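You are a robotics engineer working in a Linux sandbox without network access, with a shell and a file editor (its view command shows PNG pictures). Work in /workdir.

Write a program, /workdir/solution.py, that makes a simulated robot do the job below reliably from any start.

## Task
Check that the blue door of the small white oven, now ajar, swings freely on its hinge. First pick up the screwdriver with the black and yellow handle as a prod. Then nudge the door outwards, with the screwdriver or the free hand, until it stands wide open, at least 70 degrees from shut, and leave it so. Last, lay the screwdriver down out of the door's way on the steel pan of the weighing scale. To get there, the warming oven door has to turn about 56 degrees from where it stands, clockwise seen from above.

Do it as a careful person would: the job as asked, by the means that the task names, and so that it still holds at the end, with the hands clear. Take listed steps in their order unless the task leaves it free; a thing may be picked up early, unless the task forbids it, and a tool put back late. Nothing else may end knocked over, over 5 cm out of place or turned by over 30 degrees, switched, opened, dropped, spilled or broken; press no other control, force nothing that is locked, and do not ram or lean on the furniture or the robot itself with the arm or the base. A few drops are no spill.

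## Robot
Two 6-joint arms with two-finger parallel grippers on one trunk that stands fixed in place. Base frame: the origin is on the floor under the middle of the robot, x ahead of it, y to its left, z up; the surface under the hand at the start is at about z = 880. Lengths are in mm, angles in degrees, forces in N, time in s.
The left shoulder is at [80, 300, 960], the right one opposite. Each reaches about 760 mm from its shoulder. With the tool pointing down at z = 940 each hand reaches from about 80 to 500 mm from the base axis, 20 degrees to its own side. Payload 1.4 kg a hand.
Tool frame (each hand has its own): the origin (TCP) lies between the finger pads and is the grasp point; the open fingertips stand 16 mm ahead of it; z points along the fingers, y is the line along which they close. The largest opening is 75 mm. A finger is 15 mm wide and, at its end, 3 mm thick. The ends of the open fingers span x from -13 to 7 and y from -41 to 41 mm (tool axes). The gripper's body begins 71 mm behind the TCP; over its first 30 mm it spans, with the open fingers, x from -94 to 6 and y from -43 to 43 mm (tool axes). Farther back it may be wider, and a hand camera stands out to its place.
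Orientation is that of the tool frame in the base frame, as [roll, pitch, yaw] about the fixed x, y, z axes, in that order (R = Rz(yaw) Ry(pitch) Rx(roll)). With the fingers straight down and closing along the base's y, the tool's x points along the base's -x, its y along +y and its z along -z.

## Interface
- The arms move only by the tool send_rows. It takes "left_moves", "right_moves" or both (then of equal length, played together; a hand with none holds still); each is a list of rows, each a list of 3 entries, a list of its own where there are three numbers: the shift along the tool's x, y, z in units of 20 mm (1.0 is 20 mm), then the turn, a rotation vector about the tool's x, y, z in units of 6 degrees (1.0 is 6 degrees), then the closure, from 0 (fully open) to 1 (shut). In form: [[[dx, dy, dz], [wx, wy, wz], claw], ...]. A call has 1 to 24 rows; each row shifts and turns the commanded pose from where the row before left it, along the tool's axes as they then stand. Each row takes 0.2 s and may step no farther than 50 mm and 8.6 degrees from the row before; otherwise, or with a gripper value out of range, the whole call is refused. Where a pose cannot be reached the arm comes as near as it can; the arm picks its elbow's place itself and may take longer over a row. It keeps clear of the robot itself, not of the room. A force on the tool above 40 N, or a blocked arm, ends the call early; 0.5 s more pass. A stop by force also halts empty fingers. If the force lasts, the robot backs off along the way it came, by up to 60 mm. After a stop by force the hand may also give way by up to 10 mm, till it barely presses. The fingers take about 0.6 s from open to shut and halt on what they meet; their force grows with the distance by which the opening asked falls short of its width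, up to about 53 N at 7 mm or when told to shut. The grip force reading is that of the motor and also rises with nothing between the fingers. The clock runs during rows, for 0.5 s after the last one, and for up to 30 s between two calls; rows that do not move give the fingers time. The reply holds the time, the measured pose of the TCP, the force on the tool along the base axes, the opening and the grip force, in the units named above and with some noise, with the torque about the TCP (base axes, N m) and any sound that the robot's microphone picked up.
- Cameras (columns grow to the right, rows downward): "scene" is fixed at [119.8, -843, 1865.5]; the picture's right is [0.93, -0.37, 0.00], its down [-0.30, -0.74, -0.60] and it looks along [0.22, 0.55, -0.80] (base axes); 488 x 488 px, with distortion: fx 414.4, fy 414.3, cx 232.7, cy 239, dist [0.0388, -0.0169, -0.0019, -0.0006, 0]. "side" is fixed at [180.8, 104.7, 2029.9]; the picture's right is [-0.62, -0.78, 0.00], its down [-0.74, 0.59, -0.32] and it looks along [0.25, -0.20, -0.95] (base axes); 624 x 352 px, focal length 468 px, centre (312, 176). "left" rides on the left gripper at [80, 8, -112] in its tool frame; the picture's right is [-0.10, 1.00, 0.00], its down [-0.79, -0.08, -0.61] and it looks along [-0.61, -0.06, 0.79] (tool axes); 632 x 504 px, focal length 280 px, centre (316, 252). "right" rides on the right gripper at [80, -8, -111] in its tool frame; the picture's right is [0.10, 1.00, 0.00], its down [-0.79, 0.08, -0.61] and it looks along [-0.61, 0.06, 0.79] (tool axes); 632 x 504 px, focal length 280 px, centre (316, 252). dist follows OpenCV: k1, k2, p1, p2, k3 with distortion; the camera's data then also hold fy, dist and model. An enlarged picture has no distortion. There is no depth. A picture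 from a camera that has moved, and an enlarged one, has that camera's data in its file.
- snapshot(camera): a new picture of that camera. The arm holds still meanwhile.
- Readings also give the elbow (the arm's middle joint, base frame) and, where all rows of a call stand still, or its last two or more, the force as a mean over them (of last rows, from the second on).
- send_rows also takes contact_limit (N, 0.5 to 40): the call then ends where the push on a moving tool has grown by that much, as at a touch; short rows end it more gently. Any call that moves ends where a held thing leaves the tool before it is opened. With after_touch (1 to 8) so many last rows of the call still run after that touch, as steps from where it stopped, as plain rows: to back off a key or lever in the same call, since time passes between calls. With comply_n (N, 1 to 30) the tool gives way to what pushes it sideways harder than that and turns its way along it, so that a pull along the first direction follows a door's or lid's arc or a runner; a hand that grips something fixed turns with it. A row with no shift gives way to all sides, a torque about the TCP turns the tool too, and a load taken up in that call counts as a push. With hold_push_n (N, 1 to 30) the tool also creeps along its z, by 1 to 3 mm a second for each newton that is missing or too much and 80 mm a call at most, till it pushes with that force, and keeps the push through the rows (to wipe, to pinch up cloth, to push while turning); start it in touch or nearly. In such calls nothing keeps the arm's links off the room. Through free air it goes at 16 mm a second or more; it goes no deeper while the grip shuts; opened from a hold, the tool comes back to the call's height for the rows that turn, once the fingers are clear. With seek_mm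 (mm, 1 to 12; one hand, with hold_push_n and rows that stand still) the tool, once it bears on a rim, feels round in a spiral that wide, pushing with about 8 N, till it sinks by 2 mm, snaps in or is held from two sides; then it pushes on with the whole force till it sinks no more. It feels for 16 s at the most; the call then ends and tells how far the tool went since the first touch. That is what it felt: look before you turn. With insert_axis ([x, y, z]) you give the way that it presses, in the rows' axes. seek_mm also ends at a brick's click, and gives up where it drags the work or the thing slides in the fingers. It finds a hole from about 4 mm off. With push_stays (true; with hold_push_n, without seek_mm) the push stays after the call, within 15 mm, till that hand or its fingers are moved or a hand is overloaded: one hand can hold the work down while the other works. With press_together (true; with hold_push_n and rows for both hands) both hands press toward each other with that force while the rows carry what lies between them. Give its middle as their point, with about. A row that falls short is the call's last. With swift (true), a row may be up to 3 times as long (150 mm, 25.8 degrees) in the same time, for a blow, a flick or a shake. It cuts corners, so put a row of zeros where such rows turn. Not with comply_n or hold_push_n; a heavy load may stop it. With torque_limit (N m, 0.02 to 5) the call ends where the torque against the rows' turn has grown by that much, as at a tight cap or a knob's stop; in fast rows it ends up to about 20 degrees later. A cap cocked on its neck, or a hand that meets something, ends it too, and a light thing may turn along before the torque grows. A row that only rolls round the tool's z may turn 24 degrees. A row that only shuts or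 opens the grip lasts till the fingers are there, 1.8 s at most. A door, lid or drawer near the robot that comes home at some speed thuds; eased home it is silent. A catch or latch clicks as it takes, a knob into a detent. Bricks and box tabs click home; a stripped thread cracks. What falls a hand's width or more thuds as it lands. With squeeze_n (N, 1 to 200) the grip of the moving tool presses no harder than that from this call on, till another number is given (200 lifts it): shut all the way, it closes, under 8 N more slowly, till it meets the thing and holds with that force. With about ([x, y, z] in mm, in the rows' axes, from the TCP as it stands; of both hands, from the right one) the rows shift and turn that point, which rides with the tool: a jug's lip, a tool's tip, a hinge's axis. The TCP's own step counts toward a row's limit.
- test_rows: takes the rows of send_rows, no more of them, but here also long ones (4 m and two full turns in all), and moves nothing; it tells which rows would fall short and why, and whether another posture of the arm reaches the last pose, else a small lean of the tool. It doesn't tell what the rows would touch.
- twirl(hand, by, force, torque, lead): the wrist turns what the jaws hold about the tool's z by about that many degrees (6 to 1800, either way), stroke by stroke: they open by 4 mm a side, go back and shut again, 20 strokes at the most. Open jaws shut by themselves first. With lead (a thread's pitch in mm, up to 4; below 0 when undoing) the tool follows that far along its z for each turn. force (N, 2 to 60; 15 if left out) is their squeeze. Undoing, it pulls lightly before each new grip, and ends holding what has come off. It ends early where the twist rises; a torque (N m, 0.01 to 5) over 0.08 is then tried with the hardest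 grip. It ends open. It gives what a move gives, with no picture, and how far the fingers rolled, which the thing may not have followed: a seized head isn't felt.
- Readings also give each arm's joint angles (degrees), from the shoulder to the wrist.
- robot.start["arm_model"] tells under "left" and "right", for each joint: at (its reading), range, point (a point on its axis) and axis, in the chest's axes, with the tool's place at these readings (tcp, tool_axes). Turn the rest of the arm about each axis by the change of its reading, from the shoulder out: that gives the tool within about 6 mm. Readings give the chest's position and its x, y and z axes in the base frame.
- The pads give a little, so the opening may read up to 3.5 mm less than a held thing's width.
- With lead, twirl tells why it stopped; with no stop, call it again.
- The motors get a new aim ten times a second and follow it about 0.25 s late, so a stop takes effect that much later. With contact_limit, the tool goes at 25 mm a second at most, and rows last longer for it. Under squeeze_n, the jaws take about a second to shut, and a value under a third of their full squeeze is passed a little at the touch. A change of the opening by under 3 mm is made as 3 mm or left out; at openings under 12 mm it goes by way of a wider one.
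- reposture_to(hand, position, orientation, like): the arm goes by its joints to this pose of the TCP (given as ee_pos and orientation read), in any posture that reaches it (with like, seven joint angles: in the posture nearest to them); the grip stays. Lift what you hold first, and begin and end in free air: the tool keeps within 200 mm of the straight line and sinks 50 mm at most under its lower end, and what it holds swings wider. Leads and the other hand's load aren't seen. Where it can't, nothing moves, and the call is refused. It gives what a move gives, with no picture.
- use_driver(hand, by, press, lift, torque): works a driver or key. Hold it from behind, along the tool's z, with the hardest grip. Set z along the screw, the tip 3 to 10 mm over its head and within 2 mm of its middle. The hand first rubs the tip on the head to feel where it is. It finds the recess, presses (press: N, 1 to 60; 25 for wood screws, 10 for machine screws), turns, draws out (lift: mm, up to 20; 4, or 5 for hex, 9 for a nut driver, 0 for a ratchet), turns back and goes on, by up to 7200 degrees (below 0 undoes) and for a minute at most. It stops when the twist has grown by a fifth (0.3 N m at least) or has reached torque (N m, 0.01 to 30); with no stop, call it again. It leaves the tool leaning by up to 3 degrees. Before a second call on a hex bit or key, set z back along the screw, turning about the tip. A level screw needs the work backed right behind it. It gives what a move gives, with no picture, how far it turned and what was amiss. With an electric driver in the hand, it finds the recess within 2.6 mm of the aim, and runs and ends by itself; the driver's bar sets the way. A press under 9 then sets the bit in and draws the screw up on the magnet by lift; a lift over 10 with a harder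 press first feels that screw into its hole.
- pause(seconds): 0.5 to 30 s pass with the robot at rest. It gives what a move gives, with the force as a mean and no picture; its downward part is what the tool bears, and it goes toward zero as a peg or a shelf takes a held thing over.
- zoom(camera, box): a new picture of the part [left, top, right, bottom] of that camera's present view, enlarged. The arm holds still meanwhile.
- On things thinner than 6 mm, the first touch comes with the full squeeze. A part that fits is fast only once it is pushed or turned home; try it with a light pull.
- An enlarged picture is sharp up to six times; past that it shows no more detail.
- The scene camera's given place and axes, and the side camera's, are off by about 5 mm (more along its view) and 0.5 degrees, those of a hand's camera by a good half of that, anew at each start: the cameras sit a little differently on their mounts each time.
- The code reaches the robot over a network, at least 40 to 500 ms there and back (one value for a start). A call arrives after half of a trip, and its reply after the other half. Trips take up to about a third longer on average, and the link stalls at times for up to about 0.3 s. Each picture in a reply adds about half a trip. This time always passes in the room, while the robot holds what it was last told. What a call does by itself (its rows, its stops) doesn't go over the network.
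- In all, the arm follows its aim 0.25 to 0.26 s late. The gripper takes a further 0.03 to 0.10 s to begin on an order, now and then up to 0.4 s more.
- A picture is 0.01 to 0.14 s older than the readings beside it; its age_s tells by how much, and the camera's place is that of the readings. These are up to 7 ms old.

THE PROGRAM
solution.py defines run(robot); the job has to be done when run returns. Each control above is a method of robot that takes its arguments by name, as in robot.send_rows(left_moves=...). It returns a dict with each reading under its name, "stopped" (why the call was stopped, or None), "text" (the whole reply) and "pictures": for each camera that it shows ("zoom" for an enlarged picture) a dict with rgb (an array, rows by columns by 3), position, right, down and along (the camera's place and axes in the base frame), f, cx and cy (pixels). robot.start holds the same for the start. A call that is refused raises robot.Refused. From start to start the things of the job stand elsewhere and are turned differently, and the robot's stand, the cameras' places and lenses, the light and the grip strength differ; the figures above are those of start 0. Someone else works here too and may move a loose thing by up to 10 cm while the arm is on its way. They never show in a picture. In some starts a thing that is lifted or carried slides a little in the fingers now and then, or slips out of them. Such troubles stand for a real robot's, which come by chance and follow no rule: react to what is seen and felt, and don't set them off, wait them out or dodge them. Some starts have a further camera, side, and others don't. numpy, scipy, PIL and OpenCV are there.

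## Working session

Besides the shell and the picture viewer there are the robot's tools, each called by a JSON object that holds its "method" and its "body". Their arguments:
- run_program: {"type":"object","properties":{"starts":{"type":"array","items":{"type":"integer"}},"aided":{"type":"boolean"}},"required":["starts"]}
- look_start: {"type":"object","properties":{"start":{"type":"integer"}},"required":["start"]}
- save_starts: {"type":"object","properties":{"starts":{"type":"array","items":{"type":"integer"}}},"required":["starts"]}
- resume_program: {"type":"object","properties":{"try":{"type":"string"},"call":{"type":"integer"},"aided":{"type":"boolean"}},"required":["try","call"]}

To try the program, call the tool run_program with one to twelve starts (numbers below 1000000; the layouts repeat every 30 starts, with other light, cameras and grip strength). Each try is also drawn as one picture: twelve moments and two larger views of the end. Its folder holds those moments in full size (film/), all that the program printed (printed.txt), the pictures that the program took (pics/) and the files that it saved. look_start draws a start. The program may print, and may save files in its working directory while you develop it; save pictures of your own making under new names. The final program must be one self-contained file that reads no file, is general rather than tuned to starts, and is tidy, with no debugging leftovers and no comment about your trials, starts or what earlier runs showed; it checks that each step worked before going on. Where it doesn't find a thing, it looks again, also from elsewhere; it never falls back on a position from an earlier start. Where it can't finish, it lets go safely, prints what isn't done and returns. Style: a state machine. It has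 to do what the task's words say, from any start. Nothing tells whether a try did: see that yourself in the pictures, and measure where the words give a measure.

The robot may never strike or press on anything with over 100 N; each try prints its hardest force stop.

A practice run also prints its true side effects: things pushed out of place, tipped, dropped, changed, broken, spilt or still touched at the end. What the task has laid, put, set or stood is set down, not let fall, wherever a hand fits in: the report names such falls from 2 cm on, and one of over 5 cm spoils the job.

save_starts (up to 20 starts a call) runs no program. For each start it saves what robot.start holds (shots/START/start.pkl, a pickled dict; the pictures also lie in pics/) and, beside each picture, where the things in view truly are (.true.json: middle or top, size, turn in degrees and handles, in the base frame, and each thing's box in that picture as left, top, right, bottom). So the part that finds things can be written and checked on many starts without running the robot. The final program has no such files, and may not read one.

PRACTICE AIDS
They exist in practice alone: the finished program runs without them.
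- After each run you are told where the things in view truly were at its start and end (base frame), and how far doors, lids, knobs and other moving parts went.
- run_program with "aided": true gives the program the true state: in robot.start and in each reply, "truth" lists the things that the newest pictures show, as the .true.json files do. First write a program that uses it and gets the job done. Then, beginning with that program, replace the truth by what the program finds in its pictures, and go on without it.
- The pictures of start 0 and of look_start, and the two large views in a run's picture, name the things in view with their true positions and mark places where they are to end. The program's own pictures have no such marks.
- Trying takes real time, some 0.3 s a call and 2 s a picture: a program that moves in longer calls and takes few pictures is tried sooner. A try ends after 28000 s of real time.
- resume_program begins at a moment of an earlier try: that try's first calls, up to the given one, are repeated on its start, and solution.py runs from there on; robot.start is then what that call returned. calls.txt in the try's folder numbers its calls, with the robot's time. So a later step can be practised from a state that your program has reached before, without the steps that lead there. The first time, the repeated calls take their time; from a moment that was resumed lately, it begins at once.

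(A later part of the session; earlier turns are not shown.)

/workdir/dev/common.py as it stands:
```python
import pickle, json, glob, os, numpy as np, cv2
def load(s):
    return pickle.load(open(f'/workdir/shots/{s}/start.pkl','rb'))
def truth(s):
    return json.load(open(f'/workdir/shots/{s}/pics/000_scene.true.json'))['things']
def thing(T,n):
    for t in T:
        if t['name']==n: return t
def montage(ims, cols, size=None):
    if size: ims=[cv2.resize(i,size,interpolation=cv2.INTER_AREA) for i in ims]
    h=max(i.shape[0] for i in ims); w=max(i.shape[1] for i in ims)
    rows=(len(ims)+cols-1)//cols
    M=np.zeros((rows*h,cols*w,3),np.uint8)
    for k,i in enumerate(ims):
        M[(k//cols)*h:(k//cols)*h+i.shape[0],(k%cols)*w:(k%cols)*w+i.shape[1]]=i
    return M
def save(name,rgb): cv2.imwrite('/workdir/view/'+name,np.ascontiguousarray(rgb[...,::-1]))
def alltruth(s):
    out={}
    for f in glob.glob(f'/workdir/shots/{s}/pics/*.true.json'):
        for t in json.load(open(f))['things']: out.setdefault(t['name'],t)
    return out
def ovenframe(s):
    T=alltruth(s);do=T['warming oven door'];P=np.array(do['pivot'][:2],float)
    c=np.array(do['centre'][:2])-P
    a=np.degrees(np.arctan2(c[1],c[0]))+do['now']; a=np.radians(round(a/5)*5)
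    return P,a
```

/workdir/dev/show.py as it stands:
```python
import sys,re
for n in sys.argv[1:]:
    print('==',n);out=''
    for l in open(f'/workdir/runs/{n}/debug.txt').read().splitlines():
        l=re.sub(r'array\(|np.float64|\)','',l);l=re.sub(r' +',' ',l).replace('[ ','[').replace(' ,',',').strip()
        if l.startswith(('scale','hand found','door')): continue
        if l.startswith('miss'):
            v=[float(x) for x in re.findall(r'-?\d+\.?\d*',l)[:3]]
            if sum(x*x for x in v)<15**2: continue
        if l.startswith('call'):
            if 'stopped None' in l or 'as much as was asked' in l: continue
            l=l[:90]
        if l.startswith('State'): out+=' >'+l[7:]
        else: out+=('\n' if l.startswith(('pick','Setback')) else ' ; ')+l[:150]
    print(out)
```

View /workdir/runs/011_start21/film.png

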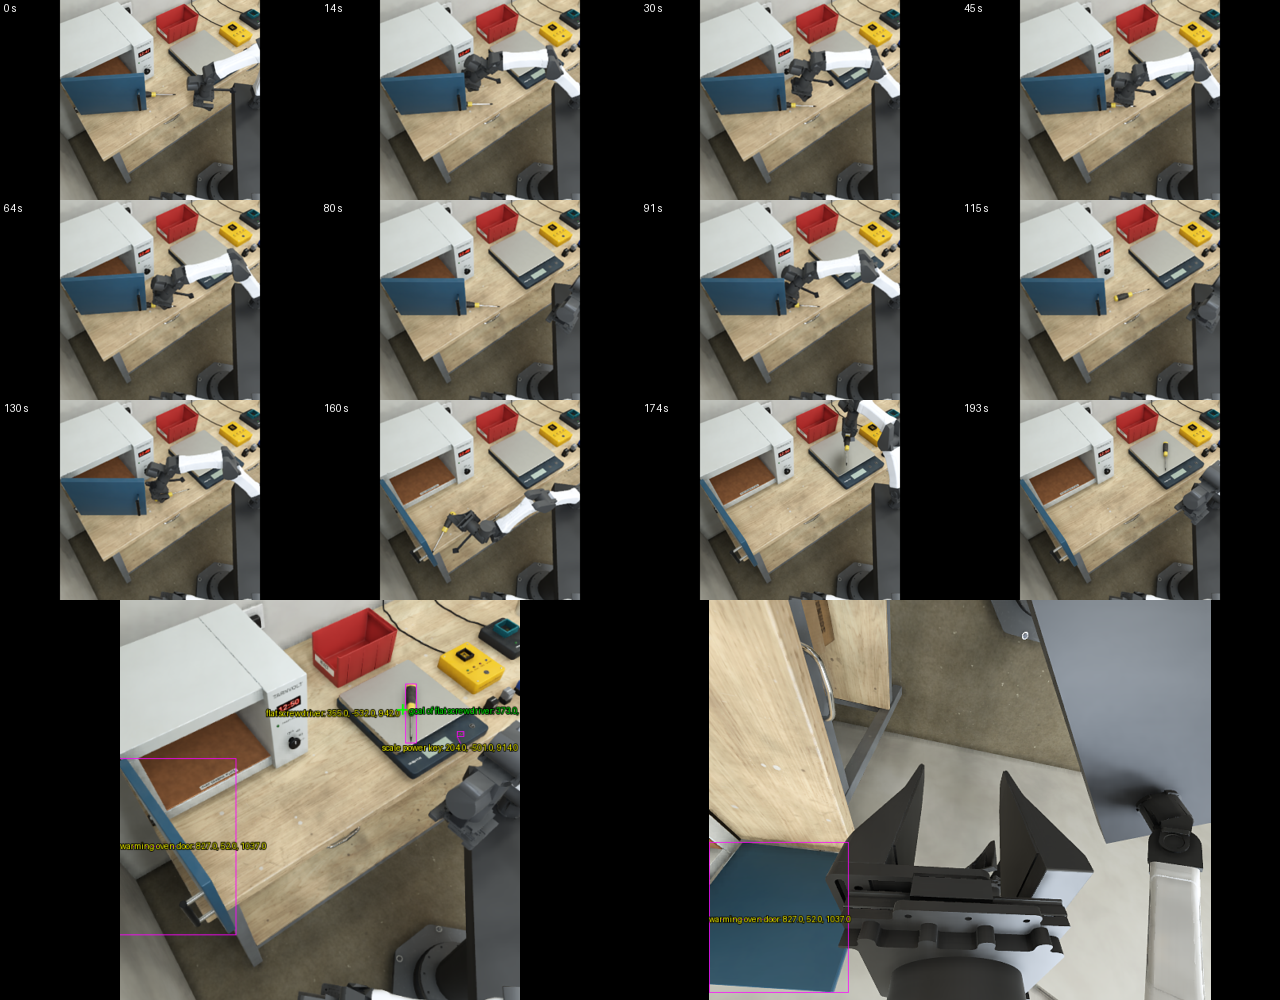

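{"method": "run_program", "body": {"starts": [60,61,62,63,64,66,67,68,69,70]}}

```text
start 60: the program ran to its end; ended at 116 s after 64 calls; force stops 0; side effects: none; picture: runs/012_start60/film.png
truly, at the start (base frame, mm): flat screwdriver middle [469.0, -418.0, 895.0], turned -112.0 degrees; warming oven door middle [718.0, -176.0, 1037.0], turned to 30.0 degrees (shut 0.0, open 100.0); parts scale pan top [262.0, -616.0, 930.0], turned 135.0 degrees; scale power key middle [93.0, -531.0, 914.0], slid to -0.0 (shut 0.0, open 2.0); parts scale middle [238.0, -591.0, 905.0], turned 135.0 degrees; scale tare key middle [57.0, -567.0, 914.0], slid to -0.0 (shut 0.0, open 2.0); skirted relay middle [35.0, -714.0, 903.0], turned 135.0 degrees; skirted relay middle [-14.0, -764.0, 903.0], turned 135.0 degrees; relay tester middle [95.0, -873.0, 911.0], turned 135.0 degrees; red reject bin middle [443.0, -824.0, 942.0], turned 135.0 degrees; warming oven dial middle [587.0, -396.0, 985.0], turned to 0.0 degrees (shut 0.0, open 135.0)
truly, at the end (base frame, mm): flat screwdriver middle [284.0, -614.0, 945.0], turned -1.0 degrees; warming oven door middle [754.0, -21.0, 1037.0], turned to 85.8 degrees (shut 0.0, open 100.0); parts scale pan top [262.0, -616.0, 930.0], turned 135.0 degrees
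truly, parts that move: warming oven door turns from 0 (shut) to 100 (open) degrees: 30 at the start, 30 to 85.8 on the way, 85.8 at the end; scale power key slides from 0 (shut) to 2 (open) mm: -0 at the start, -0 to -0 on the way, -0 at the end; scale tare key slides from 0 (shut) to 2 (open) mm: -0 at the start, -0 to -0 on the way, -0 at the end; warming oven dial turns from 0 (shut) to 135 (open) degrees: 0 at the start, 0 to 0 on the way, 0 at the end; left checking bench drawer slides from 0 (shut) to 465 (open) mm: 0 at the start, 0 to 0 on the way, 0 at the end; relay test key slides from 0 (shut) to 2 (open) mm: -0 at the start, -0 to -0 on the way, -0 at the end; middle checking bench drawer slides from 0 (shut) to 465 (open) mm: 0 at the start, 0 to 0 on the way, 0 at the end
survey assess choose reach aim choose reach aim grasp recover withdraw survey assess choose reach aim grasp check_grip line_up push check_door check_grip lay withdraw survey assess report
Setback: the fingers have missed the screwdriver

start 61: the program ran to its end; ended at 108 s after 60 calls; force stops 0; side effects: none; picture: runs/012_start61/film.png
truly, at the start (base frame, mm): flat screwdriver middle [511.0, -401.0, 895.0], turned -124.0 degrees; warming oven door middle [753.0, -141.0, 1037.0], turned to 30.0 degrees (shut 0.0, open 100.0); parts scale pan top [342.0, -625.0, 930.0], turned 135.0 degrees; scale power key middle [173.0, -540.0, 914.0], slid to -0.0 (shut 0.0, open 2.0); scale tare key middle [137.0, -576.0, 914.0], slid to -0.0 (shut 0.0, open 2.0); parts scale middle [317.0, -600.0, 905.0], turned 135.0 degrees; skirted relay middle [71.0, -679.0, 903.0], turned 135.0 degrees; skirted relay middle [21.0, -728.0, 903.0], turned 135.0 degrees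; relay tester middle [131.0, -838.0, 911.0], turned 135.0 degrees; middle checking bench drawer middle [119.0, -826.0, 757.0], slid to 0.0 (shut 0.0, open 465.0); warming oven dial middle [622.0, -361.0, 985.0], turned to 0.0 degrees (shut 0.0, open 135.0)
truly, at the end (base frame, mm): flat screwdriver middle [351.0, -596.0, 945.0], turned -27.0 degrees; warming oven door middle [795.0, 20.0, 1037.0], turned to 88.7 degrees (shut 0.0, open 100.0); parts scale pan top [342.0, -625.0, 930.0], turned 135.0 degrees
truly, parts that move: warming oven door turns from 0 (shut) to 100 (open) degrees: 30 at the start, 30 to 88.7 on the way, 88.7 at the end; scale power key slides from 0 (shut) to 2 (open) mm: -0 at the start, -0 to -0 on the way, -0 at the end; scale tare key slides from 0 (shut) to 2 (open) mm: -0 at the start, -0 to -0 on the way, -0 at the end; middle checking bench drawer slides from 0 (shut) to 465 (open) mm: 0 at the start, 0 to 0 on the way, 0 at the end; warming oven dial turns from 0 (shut) to 135 (open) degrees: 0 at the start, 0 to 0 on the way, 0 at the end; left checking bench drawer slides from 0 (shut) to 465 (open) mm: 0 at the start, 0 to 0 on the way, 0 at the end
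survey assess choose reach aim grasp check_grip line_up recover withdraw survey assess choose reach aim grasp check_grip line_up push check_door check_grip lay withdraw survey assess report
Setback: stopped in row 5 (right hand): the held thing left the tool; the commanded pose is now the measured one

start 62: the program ran to its end; ended at 91 s after 43 calls; force stops 0; side effects: none; picture: runs/012_start62/film.png
truly, at the start (base frame, mm): flat screwdriver middle [541.0, -312.0, 895.0], turned -27.0 degrees; warming oven door middle [753.0, -141.0, 1037.0], turned to 30.0 degrees (shut 0.0, open 100.0); parts scale pan top [325.0, -608.0, 930.0], turned 135.0 degrees; scale power key middle [156.0, -523.0, 914.0], slid to -0.0 (shut 0.0, open 2.0); scale tare key middle [120.0, -559.0, 914.0], slid to -0.0 (shut 0.0, open 2.0); parts scale middle [301.0, -583.0, 905.0], turned 135.0 degrees; skirted relay middle [71.0, -679.0, 903.0], turned 135.0 degrees; skirted relay middle [21.0, -728.0, 903.0], turned 135.0 degrees; relay tester middle [131.0, -838.0, 911.0], turned 135.0 degrees; skirted relay middle [-28.0, -778.0, 903.0], turned 135.0 degrees; red reject bin middle [506.0, -817.0, 942.0], turned 135.0 degrees; warming oven dial middle [622.0, -361.0, 985.0], turned to 0.0 degrees (shut 0.0, open 135.0)
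truly, at the end (base frame, mm): flat screwdriver middle [339.0, -601.0, 945.0], turned 5.0 degrees; warming oven door middle [789.0, 14.0, 1037.0], turned to 85.6 degrees (shut 0.0, open 100.0); parts scale pan top [325.0, -608.0, 930.0], turned 135.0 degrees
truly, parts that move: warming oven door turns from 0 (shut) to 100 (open) degrees: 30 at the start, 30 to 85.6 on the way, 85.6 at the end; scale power key slides from 0 (shut) to 2 (open) mm: -0 at the start, -0 to -0 on the way, -0 at the end; scale tare key slides from 0 (shut) to 2 (open) mm: -0 at the start, -0 to -0 on the way, -0 at the end; warming oven dial turns from 0 (shut) to 135 (open) degrees: 0 at the start, 0 to 0 on the way, 0 at the end; left checking bench drawer slides from 0 (shut) to 465 (open) mm: 0 at the start, 0 to 0 on the way, 0 at the end
survey assess choose reach aim choose reach aim grasp check_grip line_up push check_door check_grip lay withdraw survey assess report

start 63: the program ran to its end; ended at 79 s after 40 calls; force stops 0; side effects: none; picture: runs/012_start63/film.png
truly, at the start (base frame, mm): flat screwdriver middle [473.0, -320.0, 895.0], turned -59.0 degrees; warming oven door middle [753.0, -141.0, 1037.0], turned to 30.0 degrees (shut 0.0, open 100.0); parts scale pan top [400.0, -682.0, 930.0], turned 135.0 degrees; scale power key middle [230.0, -598.0, 914.0], slid to -0.0 (shut 0.0, open 2.0); scale tare key middle [194.0, -633.0, 914.0], slid to -0.0 (shut 0.0, open 2.0); skirted relay middle [71.0, -679.0, 903.0], turned 135.0 degrees; parts scale middle [375.0, -658.0, 905.0], turned 135.0 degrees; skirted relay middle [21.0, -728.0, 903.0], turned 135.0 degrees; relay tester middle [131.0, -838.0, 911.0], turned 135.0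 degrees; warming oven dial middle [622.0, -361.0, 985.0], turned to 0.0 degrees (shut 0.0, open 135.0)
truly, at the end (base frame, mm): flat screwdriver middle [390.0, -678.0, 945.0], turned 32.0 degrees; warming oven door middle [792.0, 17.0, 1037.0], turned to 87.0 degrees (shut 0.0, open 100.0); parts scale pan top [400.0, -682.0, 930.0], turned 135.0 degrees
truly, parts that move: warming oven door turns from 0 (shut) to 100 (open) degrees: 30 at the start, 30 to 87 on the way, 87 at the end; scale power key slides from 0 (shut) to 2 (open) mm: -0 at the start, -0 to -0 on the way, -0 at the end; scale tare key slides from 0 (shut) to 2 (open) mm: -0 at the start, -0 to -0 on the way, -0 at the end; warming oven dial turns from 0 (shut) to 135 (open) degrees: 0 at the start, 0 to 0 on the way, 0 at the end; left checking bench drawer slides from 0 (shut) to 465 (open) mm: 0 at the start, 0 to 0 on the way, 0 at the end
survey assess choose reach aim grasp check_grip line_up push check_door check_grip lay withdraw survey assess report

start 64: the program ran to its end; ended at 77 s after 43 calls; force stops 0; side effects: none; picture: runs/012_start64/film.png
truly, at the start (base frame, mm): flat screwdriver middle [457.0, -451.0, 895.0], turned -43.0 degrees; warming oven door middle [718.0, -176.0, 1037.0], turned to 30.0 degrees (shut 0.0, open 100.0); parts scale pan top [313.0, -666.0, 930.0], turned 135.0 degrees; scale power key middle [143.0, -581.0, 914.0], slid to -0.0 (shut 0.0, open 2.0); scale tare key middle [107.0, -617.0, 914.0], slid to -0.0 (shut 0.0, open 2.0); parts scale middle [288.0, -641.0, 905.0], turned 135.0 degrees; skirted relay middle [35.0, -714.0, 903.0], turned 135.0 degrees; skirted relay middle [-14.0, -764.0, 903.0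], turned 135.0 degrees; relay test key middle [53.0, -831.0, 930.0], slid to -0.0 (shut 0.0, open 2.0); relay tester middle [95.0, -873.0, 911.0], turned 135.0 degrees; skirted relay middle [-64.0, -813.0, 903.0], turned 135.0 degrees; middle checking bench drawer middle [83.0, -861.0, 757.0], slid to 0.0 (shut 0.0, open 465.0); warming oven dial middle [587.0, -396.0, 985.0], turned to 0.0 degrees (shut 0.0, open 135.0)
truly, at the end (base frame, mm): flat screwdriver middle [319.0, -692.0, 945.0], turned -78.0 degrees; warming oven door middle [755.0, -20.0, 1037.0], turned to 86.4 degrees (shut 0.0, open 100.0); parts scale pan top [313.0, -666.0, 930.0], turned 135.0 degrees
truly, parts that move: warming oven door turns from 0 (shut) to 100 (open) degrees: 30 at the start, 30 to 86.4 on the way, 86.4 at the end; scale power key slides from 0 (shut) to 2 (open) mm: -0 at the start, -0 to -0 on the way, -0 at the end; scale tare key slides from 0 (shut) to 2 (open) mm: -0 at the start, -0 to -0 on the way, -0 at the end; relay test key slides from 0 (shut) to 2 (open) mm: -0 at the start, -0 to -0 on the way, -0 at the end; middle checking bench drawer slides from 0 (shut) to 465 (open) mm: 0 at the start, 0 to 0 on the way, 0 at the end; warming oven dial turns from 0 (shut) to 135 (open) degrees: 0 at the start, 0 to 0 on the way, 0 at the end; left checking bench drawer slides from 0 (shut) to 465 (open) mm: 0 at the start, 0 to 0 on the way, 0 at the end
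survey assess choose reach aim choose reach aim grasp check_grip line_up push check_door check_grip lay withdraw survey assess report

start 66: the program ran to its end; ended at 70 s after 40 calls; force stops 0; side effects: none; picture: runs/012_start66/film.png
truly, at the start (base frame, mm): flat screwdriver middle [436.0, -413.0, 895.0], turned -167.0 degrees; warming oven door middle [753.0, -212.0, 1037.0], turned to 30.0 degrees (shut 0.0, open 100.0); parts scale pan top [308.0, -661.0, 930.0], turned 135.0 degrees; scale power key middle [138.0, -576.0, 914.0], slid to -0.0 (shut 0.0, open 2.0); scale tare key middle [103.0, -612.0, 914.0], slid to -0.0 (shut 0.0, open 2.0); parts scale middle [283.0, -636.0, 905.0], turned 135.0 degrees; skirted relay middle [71.0, -750.0, 903.0], turned 135.0 degrees; skirted relay middle [21.0, -799.0, 903.0], turned 135.0 degrees; relay test key middle [88.0, -866.0, 930.0], slid to -0.0 (shut 0.0, open 2.0); skirted relay middle [-28.0, -849.0, 903.0], turned 135.0 degrees; relay tester middle [131.0, -909.0, 911.0], turned 135.0 degrees; middle checking bench drawer middle [119.0, -896.0, 757.0], slid to 0.0 (shut 0.0, open 465.0)
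truly, at the end (base frame, mm): flat screwdriver middle [294.0, -621.0, 945.0], turned 77.0 degrees; warming oven door middle [791.0, -55.0, 1037.0], turned to 86.5 degrees (shut 0.0, open 100.0); parts scale pan top [308.0, -661.0, 930.0], turned 135.0 degrees
truly, parts that move: warming oven door turns from 0 (shut) to 100 (open) degrees: 30 at the start, 30 to 86.5 on the way, 86.5 at the end; scale power key slides from 0 (shut) to 2 (open) mm: -0 at the start, -0 to -0 on the way, -0 at the end; scale tare key slides from 0 (shut) to 2 (open) mm: -0 at the start, -0 to -0 on the way, -0 at the end; relay test key slides from 0 (shut) to 2 (open) mm: -0 at the start, -0 to -0 on the way, -0 at the end; middle checking bench drawer slides from 0 (shut) to 465 (open) mm: 0 at the start, 0 to 0 on the way, 0 at the end; warming oven dial turns from 0 (shut) to 135 (open) degrees: 0 at the start, 0 to 0 on the way, 0 at the end; left checking bench drawer slides from 0 (shut) to 465 (open) mm: 0 at the start, 0 to 0 on the way, 0 at the end
survey assess choose reach aim grasp check_grip line_up push check_door check_grip lay withdraw survey assess report

start 67: the program ran to its end; ended at 116 s after 56 calls; force stops 0; side effects: none; picture: runs/012_start67/film.png
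truly, at the start (base frame, mm): flat screwdriver middle [470.0, -354.0, 895.0], turned 44.0 degrees; warming oven door middle [753.0, -141.0, 1037.0], turned to 30.0 degrees (shut 0.0, open 100.0); parts scale pan top [410.0, -693.0, 930.0], turned 135.0 degrees; scale power key middle [240.0, -608.0, 914.0], slid to -0.0 (shut 0.0, open 2.0); scale tare key middle [205.0, -643.0, 914.0], slid to -0.0 (shut 0.0, open 2.0); skirted relay middle [71.0, -679.0, 903.0], turned 135.0 degrees; parts scale middle [385.0, -668.0, 905.0], turned 135.0 degrees; skirted relay middle [21.0, -728.0, 903.0], turned 135.0 degrees; relay test key middle [88.0, -795.0, 930.0], slid to -0.0 (shut 0.0, open 2.0); relay tester middle [131.0, -838.0, 911.0], turned 135.0 degrees; middle checking bench drawer middle [119.0, -826.0, 757.0], slid to 0.0 (shut 0.0, open 465.0)
truly, at the end (base frame, mm): flat screwdriver middle [424.0, -686.0, 945.0], turned -2.0 degrees; warming oven door middle [792.0, 18.0, 1037.0], turned to 87.3 degrees (shut 0.0, open 100.0); parts scale pan top [410.0, -693.0, 930.0], turned 135.0 degrees
truly, parts that move: warming oven door turns from 0 (shut) to 100 (open) degrees: 30 at the start, 30 to 87.3 on the way, 87.3 at the end; scale power key slides from 0 (shut) to 2 (open) mm: -0 at the start, -0 to -0 on the way, -0 at the end; scale tare key slides from 0 (shut) to 2 (open) mm: -0 at the start, -0 to -0 on the way, -0 at the end; relay test key slides from 0 (shut) to 2 (open) mm: -0 at the start, -0 to -0 on the way, -0 at the end; middle checking bench drawer slides from 0 (shut) to 465 (open) mm: 0 at the start, 0 to 0 on the way, 0 at the end; warming oven dial turns from 0 (shut) to 135 (open) degrees: 0 at the start, 0 to 0 on the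 way, 0 at the end; left checking bench drawer slides from 0 (shut) to 465 (open) mm: 0 at the start, 0 to 0 on the way, 0 at the end
survey assess choose reach aim grasp recover withdraw survey assess choose reach aim grasp check_grip line_up push check_door check_grip lay withdraw survey assess report
Setback: stopped in row 3 (right hand): the held thing left the tool; the commanded pose is now the measured one

start 68: the program ran to its end; ended at 138 s after 92 calls; force stops 0; side effects: none; picture: runs/012_start68/film.png
truly, at the start (base frame, mm): flat screwdriver middle [374.0, -473.0, 895.0], turned -47.0 degrees; warming oven door middle [683.0, -212.0, 1037.0], turned to 30.0 degrees (shut 0.0, open 100.0); parts scale pan top [232.0, -656.0, 930.0], turned 135.0 degrees; scale power key middle [62.0, -571.0, 914.0], slid to -0.0 (shut 0.0, open 2.0); parts scale middle [207.0, -631.0, 905.0], turned 135.0 degrees; scale tare key middle [27.0, -607.0, 914.0], slid to -0.0 (shut 0.0, open 2.0); skirted relay middle [0.0, -750.0, 903.0], turned 135.0 degrees; skirted relay middle [-49.0, -799.0, 903.0], turned 135.0 degrees; relay tester middle [60.0, -909.0, 911.0], turned 135.0 degrees; warming oven dial middle [552.0, -432.0, 985.0], turned to 0.0 degrees (shut 0.0, open 135.0); skirted relay middle [-99.0, -849.0, 903.0], turned 135.0 degrees; red reject bin middle [412.0, -865.0, 942.0], turned 135.0 degrees; left checking bench drawer middle [523.0, -421.0, 757.0], slid to 0.0 (shut 0.0, open 465.0)
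truly, at the end (base frame, mm): flat screwdriver middle [250.0, -655.0, 945.0], turned 0.0 degrees; warming oven door middle [719.0, -56.0, 1037.0], turned to 86.1 degrees (shut 0.0, open 100.0); parts scale pan top [232.0, -656.0, 930.0], turned 135.0 degrees
truly, parts that move: warming oven door turns from 0 (shut) to 100 (open) degrees: 30 at the start, 30 to 86.1 on the way, 86.1 at the end; scale power key slides from 0 (shut) to 2 (open) mm: -0 at the start, -0 to -0 on the way, -0 at the end; scale tare key slides from 0 (shut) to 2 (open) mm: -0 at the start, -0 to -0 on the way, -0 at the end; warming oven dial turns from 0 (shut) to 135 (open) degrees: 0 at the start, 0 to 0 on the way, 0 at the end; left checking bench drawer slides from 0 (shut) to 465 (open) mm: 0 at the start, 0 to 0 on the way, 0 at the end
survey search survey search survey search survey search survey search assess choose reach aim grasp recover withdraw survey assess choose reach aim grasp recover withdraw survey assess choose reach aim grasp check_grip line_up push check_door check_grip lay withdraw survey assess report
Setback: stopped in row 6 (right hand): the held thing left the tool; the commanded pose is now the measured one
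Setback: stopped in row 6 (right hand): the held thing left the tool; the commanded pose is now the measured one

start 69: the program ran to its end; ended at 75 s after 39 calls; force stops 0; side effects: none; picture: runs/012_start69/film.png
truly, at the start (base frame, mm): flat screwdriver middle [578.0, -363.0, 895.0], turned 24.0 degrees; warming oven door middle [753.0, -141.0, 1037.0], turned to 30.0 degrees (shut 0.0, open 100.0); parts scale pan top [405.0, -634.0, 930.0], turned 135.0 degrees; scale power key middle [235.0, -549.0, 914.0], slid to -0.0 (shut 0.0, open 2.0); scale tare key middle [200.0, -585.0, 914.0], slid to -0.0 (shut 0.0, open 2.0); skirted relay middle [71.0, -679.0, 903.0], turned 135.0 degrees; parts scale middle [380.0, -610.0, 905.0], turned 135.0 degrees; skirted relay middle [21.0, -728.0, 903.0], turned 135.0 degrees; relay test key middle [88.0, -795.0, 930.0], slid to -0.0 (shut 0.0, open 2.0); relay tester middle [131.0, -838.0, 911.0], turned 135.0 degrees; skirted relay middle [-28.0, -778.0, 903.0], turned 135.0 degrees
truly, at the end (base frame, mm): flat screwdriver middle [416.0, -661.0, 945.0], turned -76.0 degrees; warming oven door middle [793.0, 18.0, 1037.0], turned to 87.4 degrees (shut 0.0, open 100.0); parts scale pan top [405.0, -634.0, 930.0], turned 135.0 degrees
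truly, parts that move: warming oven door turns from 0 (shut) to 100 (open) degrees: 30 at the start, 30 to 87.4 on the way, 87.4 at the end; scale power key slides from 0 (shut) to 2 (open) mm: -0 at the start, -0 to -0 on the way, -0 at the end; scale tare key slides from 0 (shut) to 2 (open) mm: -0 at the start, -0 to -0 on the way, -0 at the end; relay test key slides from 0 (shut) to 2 (open) mm: -0 at the start, -0 to -0 on the way, -0 at the end; warming oven dial turns from 0 (shut) to 135 (open) degrees: 0 at the start, 0 to 0 on the way, 0 at the end; left checking bench drawer slides from 0 (shut) to 465 (open) mm: 0 at the start, 0 to 0 on the way, 0 at the end; middle checking bench drawer slides from 0 (shut) to 465 (open) mm: 0 at the start, 0 to 0 on the way, 0 at the end
survey assess choose reach aim grasp check_grip line_up push check_door check_grip lay withdraw survey assess report

start 70: the program ran to its end; ended at 165 s after 92 calls; force stops 0; side effects: none; picture: runs/012_start70/film.png
truly, at the start (base frame, mm): flat screwdriver middle [446.0, -385.0, 895.0], turned 109.0 degrees; warming oven door middle [718.0, -176.0, 1037.0], turned to 30.0 degrees (shut 0.0, open 100.0); parts scale pan top [304.0, -658.0, 930.0], turned 135.0 degrees; scale power key middle [134.0, -573.0, 914.0], slid to -0.0 (shut 0.0, open 2.0); scale tare key middle [99.0, -608.0, 914.0], slid to -0.0 (shut 0.0, open 2.0); parts scale middle [279.0, -633.0, 905.0], turned 135.0 degrees; skirted relay middle [35.0, -714.0, 903.0], turned 135.0 degrees; skirted relay middle [-14.0, -764.0, 903.0], turned 135.0 degrees; relay test key middle [53.0, -831.0, 930.0], slid to -0.0 (shut 0.0, open 2.0); relay tester middle [95.0, -873.0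, 911.0], turned 135.0 degrees; skirted relay middle [-64.0, -813.0, 903.0], turned 135.0 degrees; middle checking bench drawer middle [83.0, -861.0, 757.0], slid to 0.0 (shut 0.0, open 465.0); warming oven dial middle [587.0, -396.0, 985.0], turned to 0.0 degrees (shut 0.0, open 135.0)
truly, at the end (base frame, mm): flat screwdriver middle [321.0, -645.0, 937.0], turned 0.0 degrees; warming oven door middle [756.0, -19.0, 1037.0], turned to 86.6 degrees (shut 0.0, open 100.0); parts scale pan top [304.0, -658.0, 930.0], turned 135.0 degrees
truly, parts that move: warming oven door turns from 0 (shut) to 100 (open) degrees: 30 at the start, 30 to 86.6 on the way, 86.6 at the end; scale power key slides from 0 (shut) to 2 (open) mm: -0 at the start, -0 to -0 on the way, -0 at the end; scale tare key slides from 0 (shut) to 2 (open) mm: -0 at the start, -0 to -0 on the way, -0 at the end; relay test key slides from 0 (shut) to 2 (open) mm: -0 at the start, -0 to -0 on the way, -0 at the end; middle checking bench drawer slides from 0 (shut) to 465 (open) mm: 0 at the start, 0 to 0 on the way, 0 at the end; warming oven dial turns from 0 (shut) to 135 (open) degrees: 0 at the start, 0 to 0 on the way, 0 at the end; left checking bench drawer slides from 0 (shut) to 465 (open) mm: 0 at the start, 0 to 0 on the way, 0 at the end
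survey assess choose reach aim grasp recover withdraw survey assess choose reach aim grasp check_grip relay withdraw survey assess choose reach aim grasp recover withdraw survey assess choose reach aim grasp check_grip line_up push check_door check_grip lay withdraw survey assess report
Setback: stopped in row 2 (right hand): the held thing left the tool; the commanded pose is now the measured one
Setback: stopped in row 6 (right hand): the held thing left the tool; the commanded pose is now the measured one
```

```bash
cd /workdir && python3 dev/show.py 012_start70 012_start68 012_start60 012_start61; ls runs/012_start70/film | head -20
```

```text
== 012_start70
 >survey ; found [([464.1, -437.6, 895.4], (1.5, ([464.8, -439.8, 895.6], (1.6] >assess >choose
pick 0.9 right 61.41428571428571 [-5. 0.8 6.5] [1. 0. 0.] [0. -0.1 -1. ] False >reach >aim ; seen ([4.9, -3.4, -0.3], [-0.8, -0.3, 1. ] ; seen ([-1.5, -0.1, -0.3], [-0.6, -0.2, -0.1] >grasp ; touch [2. -0.3 -1.1] [2.1, -2.0, 4.4] ; grip 31.9 55.5 [-1.7 -0.1 -3. ] ; call 13 stopped stopped in row 2 (right hand: the held thing left the tool; the commanded 
Setback: stopped in row 2 (right hand: the held thing left the tool; the commanded pose is now the measured one >recover >withdraw >survey ; found [([519.6, -424.1, 895.3], (1.6, ([519.9, -424.1, 895.5], (1.6] >assess >choose ; costs 20.078353391571824 7.644089419816504
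pick 4.7 right 58.879999999999995 [14. -0. 6.9] [-0.8 0.2 0.5] [-0.5 0.1 -0.9] True >reach >aim ; seen ([4.5, -2., -1.8], [0.7, 0.4, 0.1] ; seen ([-2.6, -1.3, -0.1], [-0.2, -0.1, -0.2] >grasp ; touch [2.7 0.4 0.5] [-0.2, 1.9, 4.9] ; grip 31.4 55.5 [3.5 0.2 -0.1] ; miss [-4. -3.1 -23.4] [-2. -1.3 -1.4] F [-0.5, -0.5, -2.6] w 31.4 t 49.1 >check_grip ; load fit [1. -2.4 2.5 -11.8 0.1] [-0. -0.8 2.2 -7.7 0.8] 0.81 83 0.53 >relay ; load fit [-2.3 -1.7 -3.7 -1.6 -0. ] [-0.4 0.1 -1.3 0.3 1.2] 0.74 82 0.73 ; touch [-0.1 -0.2 -5.7] [0.9, -0.4, 3.2] ; miss [-3.5 -1.8 -15.1] [-1.2 0.9 -0.7] F [0.8, -0.2, -1.8] w 55.3 t 65.0 >withdraw >survey ; found [([396., -437.1, 895.4], (1.6, ([396.1, -435.7, 895.6], (1.6] >assess >choose
pick 0.1 right 61.41428571428571 [-5. -0. 4.5] [-1. 0. 0.2] [-0.2 0. -1. ] False >reach >aim ; seen ([2.9, -2.7, -7.1], [1.5, -0.4, -0.5] ; seen ([-1.7, 0.5, 0.5], [-2.1, 0.6, -0.4] >grasp ; touch [1.3 -3.2 5.1] [1.1, 0.8, 4.7] ; grip 33.1 55.9 [5.3 -4.2 4.4] ; call 52 stopped stopped in row 6 (right hand: the held thing left the tool; the commanded 
Setback: stopped in row 6 (right hand: the held thing left the tool; the commanded pose is now the measured one >recover >withdraw >survey ; found [([397.1, -439.3, 895.4], (1.6, ([396.8, -438.9, 895.6], (1.6] >assess >choose
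pick 0.1 right 61.41428571428571 [-5. -0. 4.5] [-1. 0. 0.2] [-0.2 0. -1. ] False >reach >aim ; seen ([3.5, -1.8, -7.3], [1.4, -0.3, -0.3] ; seen ([-2.1, 0.2, 0.5], [-2.4, 0.5, -0.4] >grasp ; touch [3.5 -0.6 5.7] [2.8, 1.7, 4.6] ; grip 32.9 56.2 [5.9 -1.4 5.3] ; miss [-7.1 0.4 -16. ] [-2.4 -0.1 -0.5] F [-4.3, 0.5, -3.9] w 31.7 t 116.1 >check_grip ; load fit [-5.7 -0.8 14. 3. 0.1] [-1. -7.7 13. 3.2 0.8] 0.65 93 0.43 >line_up ; prod 5.2 [8.6 10.6 117.5 -15.5 134.3 -93.7] [36.6 52.7 53.8 30.1 150.6 -65. ] [21.1 289.6 987.9 86. 259. 945. ] ; load fit [-2.2 -0.2 -0.2 -1.7 -0.1] [0.5 -3.4 -3.9 -0.3 0.2] 0.78 93 0.86 >push >check_door >check_grip ; load fit [-1.7 -0.1 4.4 0.2 0.5] [0.1 -1.7 -0.7 -1.4 0.7] 0.8 93 0.92 >lay ; load fit [-1.6 -0.5 7.1 -1.3 0.1] [-0.7 -0.6 4.1 -1. 1.4] 0.76 97 0.84 ; touch [-0.5 -0.5 3.7] [4.4, -4.8, 4.7] >withdraw >survey ; found [([263.9, -645.1, 945.3], (1.4, ([264.6, -644.4, 945.3], (1.3] >assess >report ; Done: the door stands 86 degrees from shut ; Done: the screwdriver lies on the pan
== 012_start68
 >survey ; found [([333.6, -432., 895.6], (1.5, None] >search >survey ; found [([334.4, -432.5, 895.4], (1.6, ([334.3, -430.5, 895.5], (1.4] >search >survey ; found [([334.1, -432.5, 895.4], (1.6, ([334.4, -430.3, 895.4], (1.4] >search >survey ; found [([334.3, -432.5, 895.4], (1.6, ([334.8, -430.9, 895.5], (1.4] >search >survey ; found [([334.4, -432.8, 895.4], (1.6, ([334.9, -431., 895.4], (1.4] >search >assess >choose
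pick 1.4 right 61.8 [-14. -1. 8.5] [-1. -0. 0.2] [-0.2 0.1 -1. ] False >reach >aim ; seen ([-5.8, 1.5, -4.4], [-0.3, -0.3, -0.8] ; seen ([1.2, -1.9, -3. ], [-0.4, -0.3, 0.6] >grasp ; touch [0.3 -0.8 4.8] [0.4, -2.0, 4.7] ; grip 33.7 56.9 [-1. -0.8 3.4] ; call 35 stopped stopped in row 6 (right hand: the held thing left the tool; the commanded 
Setback: stopped in row 6 (right hand: the held thing left the tool; the commanded pose is now the measured one >recover >withdraw >survey ; found [([340.5, -417.4, 895.5], (1.6, ([340., -414.4, 895.5], (1.5] >assess >choose
pick 0.4 right 61.41428571428571 [-5. -0. 4.5] [-1. 0. 0.2] [-0.2 0. -1. ] False >reach >aim ; seen ([2.8, -1.8, -4.7], [-0.3, -0.2, 3.1] ; seen ([0.5, -0.9, -2.9], [-0.9, -0.7, 0.8] >grasp ; touch [0.3 0.9 5.2] [1.3, -0.8, 4.3] ; grip 32.7 56.9 [0.8 1.3 5.1] ; call 50 stopped stopped in row 6 (right hand: the held thing left the tool; the commanded 
Setback: stopped in row 6 (right hand: the held thing left the tool; the commanded pose is now the measured one >recover >withdraw >survey ; found [([342.4, -412.8, 895.5], (1.6, ([342.8, -410.4, 895.5], (1.5] >assess >choose
pick 0.2 right 61.41428571428571 [-5. -0. 4.5] [-1. 0. 0.2] [-0.2 0. -1. ] False >reach >aim ; seen ([2.4, -2., -4.4], [-0.3, -0.2, 2.8] ; seen ([1., -0.4, -4.2], [-1.1, -0.8, 0.8] >grasp ; touch [1.5 -0.5 5.8] [1.5, -1.2, 4.8] ; grip 32.3 57.3 [0.5 -0.5 6. ] >check_grip ; load fit [-6. 0. 11.2 1.7 -0.7] [-1.3 -8.1 10.3 1.3 -0.2] 0.72 92 0.5 >line_up ; prod 5.1 [2.3 9.7 138.4 -58. 126.3 -108.6] [37. 40.7 98.7 -43.2 156. -107.8] [20.9 283.2 1000.3 86. 258.8 945.1] ; load fit [-6.6 -0.5 6. 0.1 0. ] [-2.9 -2.9 0.4 -1.5 -0.3] 0.67 93 0.84 >push >check_door >check_grip ; load fit [0.2 -2.2 1.4 0. -0.8] [-1.4 -2.9 -3.4 0.5 0.9] 0.75 95 0.73 >lay ; load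 fit [1. -1. 10.2 -1.3 -0.1] [3.9 -1.2 9.7 0.1 -0.4] 0.76 92 0.84 ; touch [-0.4 -0.9 3.4] [3.0, -4.4, 5.0] >withdraw >survey ; found [([195.6, -656.7, 945.4], (1.4, ([193.8, -655., 945.4], (1.2] >assess >report ; Done: the door stands 85 degrees from shut ; Done: the screwdriver lies on the pan
== 012_start60
 >survey ; found [([489.7, -365.9, 895.3], (1.5, ([492.4, -364.9, 895.6], (1.1] >assess >choose
pick 1.4 right 61.41428571428571 [-5. -1. 8.5] [-1. -0. 0.2] [-0.2 0.1 -1. ] False >reach >aim ; seen ([80.2, -7., 1. ], [0.1, -0., -0.3] >choose ; costs inf 11.300588139680052
pick 8.8 right 22.0 [90. -2.2 8.8] [-0.9 -0.1 0.3] [-0.3 0.2 -0.9] True >reach >aim ; seen ([-8.8, -1.6, 5.4], [2., -0.9, 0.1] ; seen ([-1.8, 1.4, 1.1], [-1.6, 0.7, -0.1] >grasp ; touch [3.2 -4.4 -1.8] [-0.1, -2.3, 4.3] ; grip 0.0 40.6 [3.5 -4.1 -2.5] ; miss [-0.2 6.8 -20.4] [2.6 0.2 1. ] F [-4.5, 4.7, -2.4] w 22.0 t 26.4
Setback: the fingers have missed the screwdriver >recover >withdraw >survey ; found [([549.2, -366.8, 895.4], (1.6, ([550.2, -366.3, 895.5], (1.2] >assess >choose ; costs 12.482461598982672 9.285706624493805
pick 6.8 right 47.90526315789474 [-24. -2.1 8.5] [1. 0. 0.] [0. 0.2 -1. ] False >reach >aim ; seen ([3.7, -4.6, 6.8], [0.8, -0.2, 1.6] ; seen ([-2.2, -1.9, 1.3], [-0., 0., -0.4] ; seen ([0.4, -0.3, 0.3], [-0., 0., 0.1] >grasp ; touch [5.5 -0.3 -5.1] [5.5, 0.6, 5.5] ; grip 32.0 53.2 [5.2 -0.4 -6.6] ; miss [-2.4 -1.1 -20.6] [-2.1 0.4 -0. ] F [-7.9, 0.9, -4.9] w 32.0 t 57.5 >check_grip ; load fit [-5.1 -0.9 -2.5 6.6 -2.6] [0.4 -6.4 1.1 3.8 -0.2] 0.72 65 0.63 >line_up ; prod 5.6 [-6.6 2.4 135.2 -49. 117. 60.3] [32.9 30.6 104.7 -44.2 153.5 59.9] [20.8 284.6 987.8 85.9 260.7 944.7] ; load fit [1.8 0.8 0.4 -0.3 -0.7] [2.1 1.2 -1.1 -3.3 2. ] 0.78 65 0.57 >push >check_door >check_grip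 ; load fit [-1.2 1.5 -4.2 4.4 0. ] [0.2 0. 1.2 0.8 1.4] 0.67 64 0.46 >lay ; load fit [0. -1.3 -0.6 -0.7 0.9] [1.3 -1.4 -8.2 -1.3 1.9] 0.8 70 0.53 ; touch [0.8 -2.6 6.2] [0.0, -5.3, 5.6] >withdraw >survey ; found [([227.9, -612.2, 945.4], (1.4, ([230.4, -611.6, 945.3], (1.2] >assess >report ; Done: the door stands 86 degrees from shut ; Done: the screwdriver lies on the pan
== 012_start61
 >survey ; found [([542.8, -350.7, 895.6], (1.4, ([541.7, -352., 895.4], (1.6] >assess >choose
pick 2.0 right 60.72 [4. -1. 8.4] [-1. -0. 0.2] [-0.2 0.1 -1. ] False >reach >aim ; seen ([5.1, -9.4, -2.1], [-0.6, 0.4, -3.5] ; seen ([-1.8, -1.2, -0.7], [0.2, -0.2, 0.9] >grasp ; touch [2.3 1.3 2.2] [2.5, -2.0, 4.8] ; grip 32.8 52.4 [1.3 1.4 0.7] ; miss [-2.3 2.1 -22.9] [2. -1. 0.3] F [1.0, 0.5, -2.2] w 32.8 t 19.2 >check_grip ; load fit [4.2 0.2 -1.3 1. -0. ] [1.7 0. 0.4 0.6 -0.2] 0.77 79 0.71 >line_up ; prod 2.3 [15.6 43.3 112.8 -75.4 153.8 -102.1] [36.7 71.3 60.2 -57.1 148.1 -105.9] [21.3 290.2 965.9 85.9 290.1 961.8] ; call 16 stopped stopped in row 5 (right hand: the held thing left the tool; the commanded 
Setback: stopped in row 5 (right hand: the held thing left the tool; the commanded pose is now the measured one >recover >withdraw >survey ; found [([542.1, -332.8, 895.6], (1.4, ([541.8, -333.5, 895.4], (1.6] >assess >choose
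pick 3.3 right 47.41428571428571 [-5. -2.1 8.5] [-1. 0. -0.] [0. 0.2 -1. ] False >reach >aim ; seen ([5.1, -11.5, -1.2], [2.4, -1.3, -3.6] ; seen ([-0.4, 1.2, 0.5], [-0.6, 0.3, -0.1] >grasp ; touch [-0. -2.4 1.6] [0.6, -0.5, 4.8] ; grip 31.3 51.2 [-0.4 -1.7 0.3] ; miss [-2.2 0.4 -21.9] [2.3 -0.8 0. ] F [-0.5, 0.0, -2.7] w 31.3 t 55.8 >check_grip ; load fit [0.7 0.3 1.3 -0.2 0.6] [-0.3 0.3 0.3 0.1 -0.1] 0.83 88 0.85 >line_up ; prod 1.4 [10.5 24.4 110.4 -5.6 128.8 -56.2] [33.3 49.3 70.9 -6.1 124.3 -46.9] [21.2 290.1 949.9 85.9 287.4 1026.6] ; load fit [-2. 0.5 5.2 -2.8 -0.5] [-1.3 2.2 5.5 0.4 -2.4] 0.76 83 0.86 >push >check_door >check_grip ; load fit [-1.6 0.1 0.2 -1.5 -0.7] [-0.4 0. 0.3 0.2 -2.2] 0.71 83 0.85 >lay ; load fit [0.8 -1.1 6. -1.9 -2. ] [0.1 0.5 7.4 -0.4 -2.9] 0.82 87 0.79 ; touch [0.8 -1.7 3.5] [4.0, -4.4, 4.4] >withdraw >survey ; found [([300.6, -568.6, 945.4], (1.3, ([300.7, -569.8, 945.2], (1.5] >assess >report ; Done: the door stands 88 degrees from shut ; Done: the screwdriver lies on the pan
00_0s.png
01_16s.png
02_28s.png
03_40s.png
04_58s.png
05_70s.png
06_88s.png
07_102s.png
08_123s.png
09_138s.png
10_149s.png
11_165s.png
```

View /workdir/runs/012_start70/film.png

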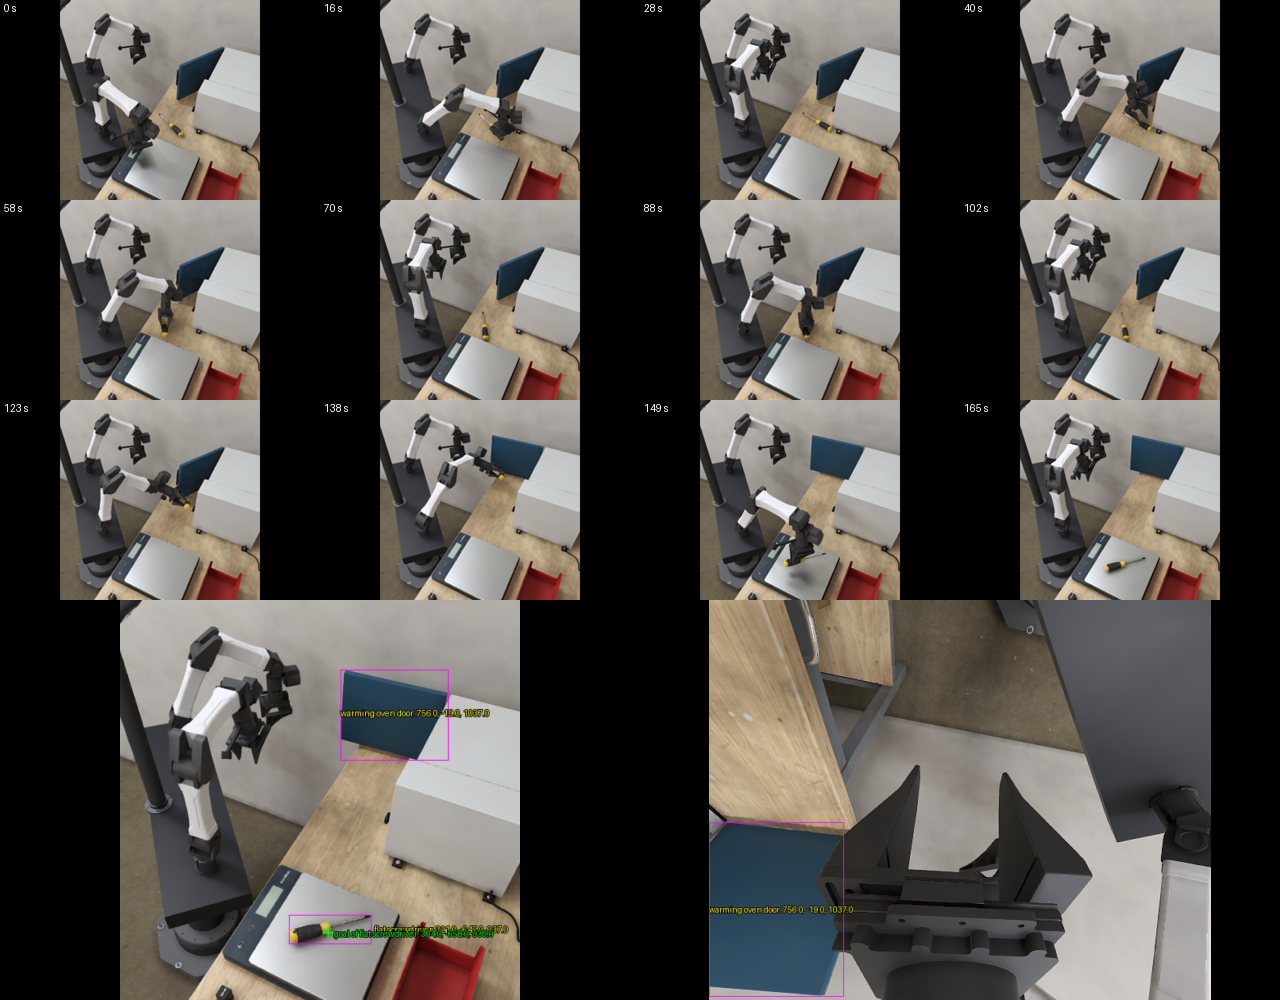

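```bash
cd /workdir && grep -n "scale\|door" runs/012_start68/debug.txt | head -40; cat dev/rl.py; cat dev/lib.py
```

```text
2:  scale None
7:  door 29.847481894826362 29.877936032454702
8:  scale None
13:  door 29.83095356170495 29.847481894826362
14:  scale None
18:  scale None
21:  door 29.7421802223399 29.83095356170495
22:  scale None
26:  scale None
29:  door 29.817085622089333 29.7421802223399
30:  scale None
34:  scale (array([ 236.5, -659.5,    0. ]), np.float64(-135.65271287233918))
56:  door 29.844757978904006 29.817085622089333
57:  scale None
80:  door 29.72962843837541 29.844757978904006
81:  scale None
110:State: check_door
111:  door 85.48220040130427 86.22379892107176
112:  scale None
118:  door 85.43862942576713 85.48220040130427
119:  scale None
129:  door 85.1396520750301 85.43862942576713
130:  scale None
134:Done: the door stands 85 degrees from shut
from lib import *
import sys
def runlog(name):
    d=sorted(glob.glob(f'/workdir/runs/{name}*'))[-1] if not os.path.isdir('/workdir/runs/'+name) else '/workdir/runs/'+name
    return pickle.load(open(d+'/log.pkl','rb'))
class Fake:
    def __init__(s,start,entry): s.start=start;s.e=entry
    def snapshot(s,camera): return s.e[4]
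    def zoom(s,camera,box): return s.e[4]
def rigat(start,e,corr={}):
    r=Rig(Fake(start,e));r.reading=e[3];r.corrections=corr;return r
def viewof(start,e,corr={}):
    r=rigat(start,e,corr);v=r.view(e[2]['camera'],e[2].get('box'));return r,v,list(e[4]['pictures'].values())[0]['rgb']
def overlay(v,rgb,f=None,k=1):
    im=(rgb*(0.75+0.25*v.open[...,None])).astype(np.uint8).copy()
    im[(cv2.morphologyEx(v.open,cv2.MORPH_GRADIENT,np.ones((2,2)))>0)]=(0,255,255)
    im=cv2.resize(im,None,fx=k,fy=k,interpolation=cv2.INTER_CUBIC)
    if f is not None:
        for u in driver_edges(v,lambda p:f,None).locate(None): cv2.circle(im,tuple(int(x) for x in np.round((u+.5)*k-.5)),2,(255,0,255),-1)
    return im
import glob,os
from common import *
def source(upto='z'):
    return ''.join(open(f).read() for f in sorted(glob.glob('/workdir/dev/src/*.py')) if os.path.basename(f)[0]<=upto)
_s=source();open('/workdir/dev/_all.py','w').write(_s)
from _all import *
np.set_printoptions(precision=1,suppress=True,linewidth=200)
```

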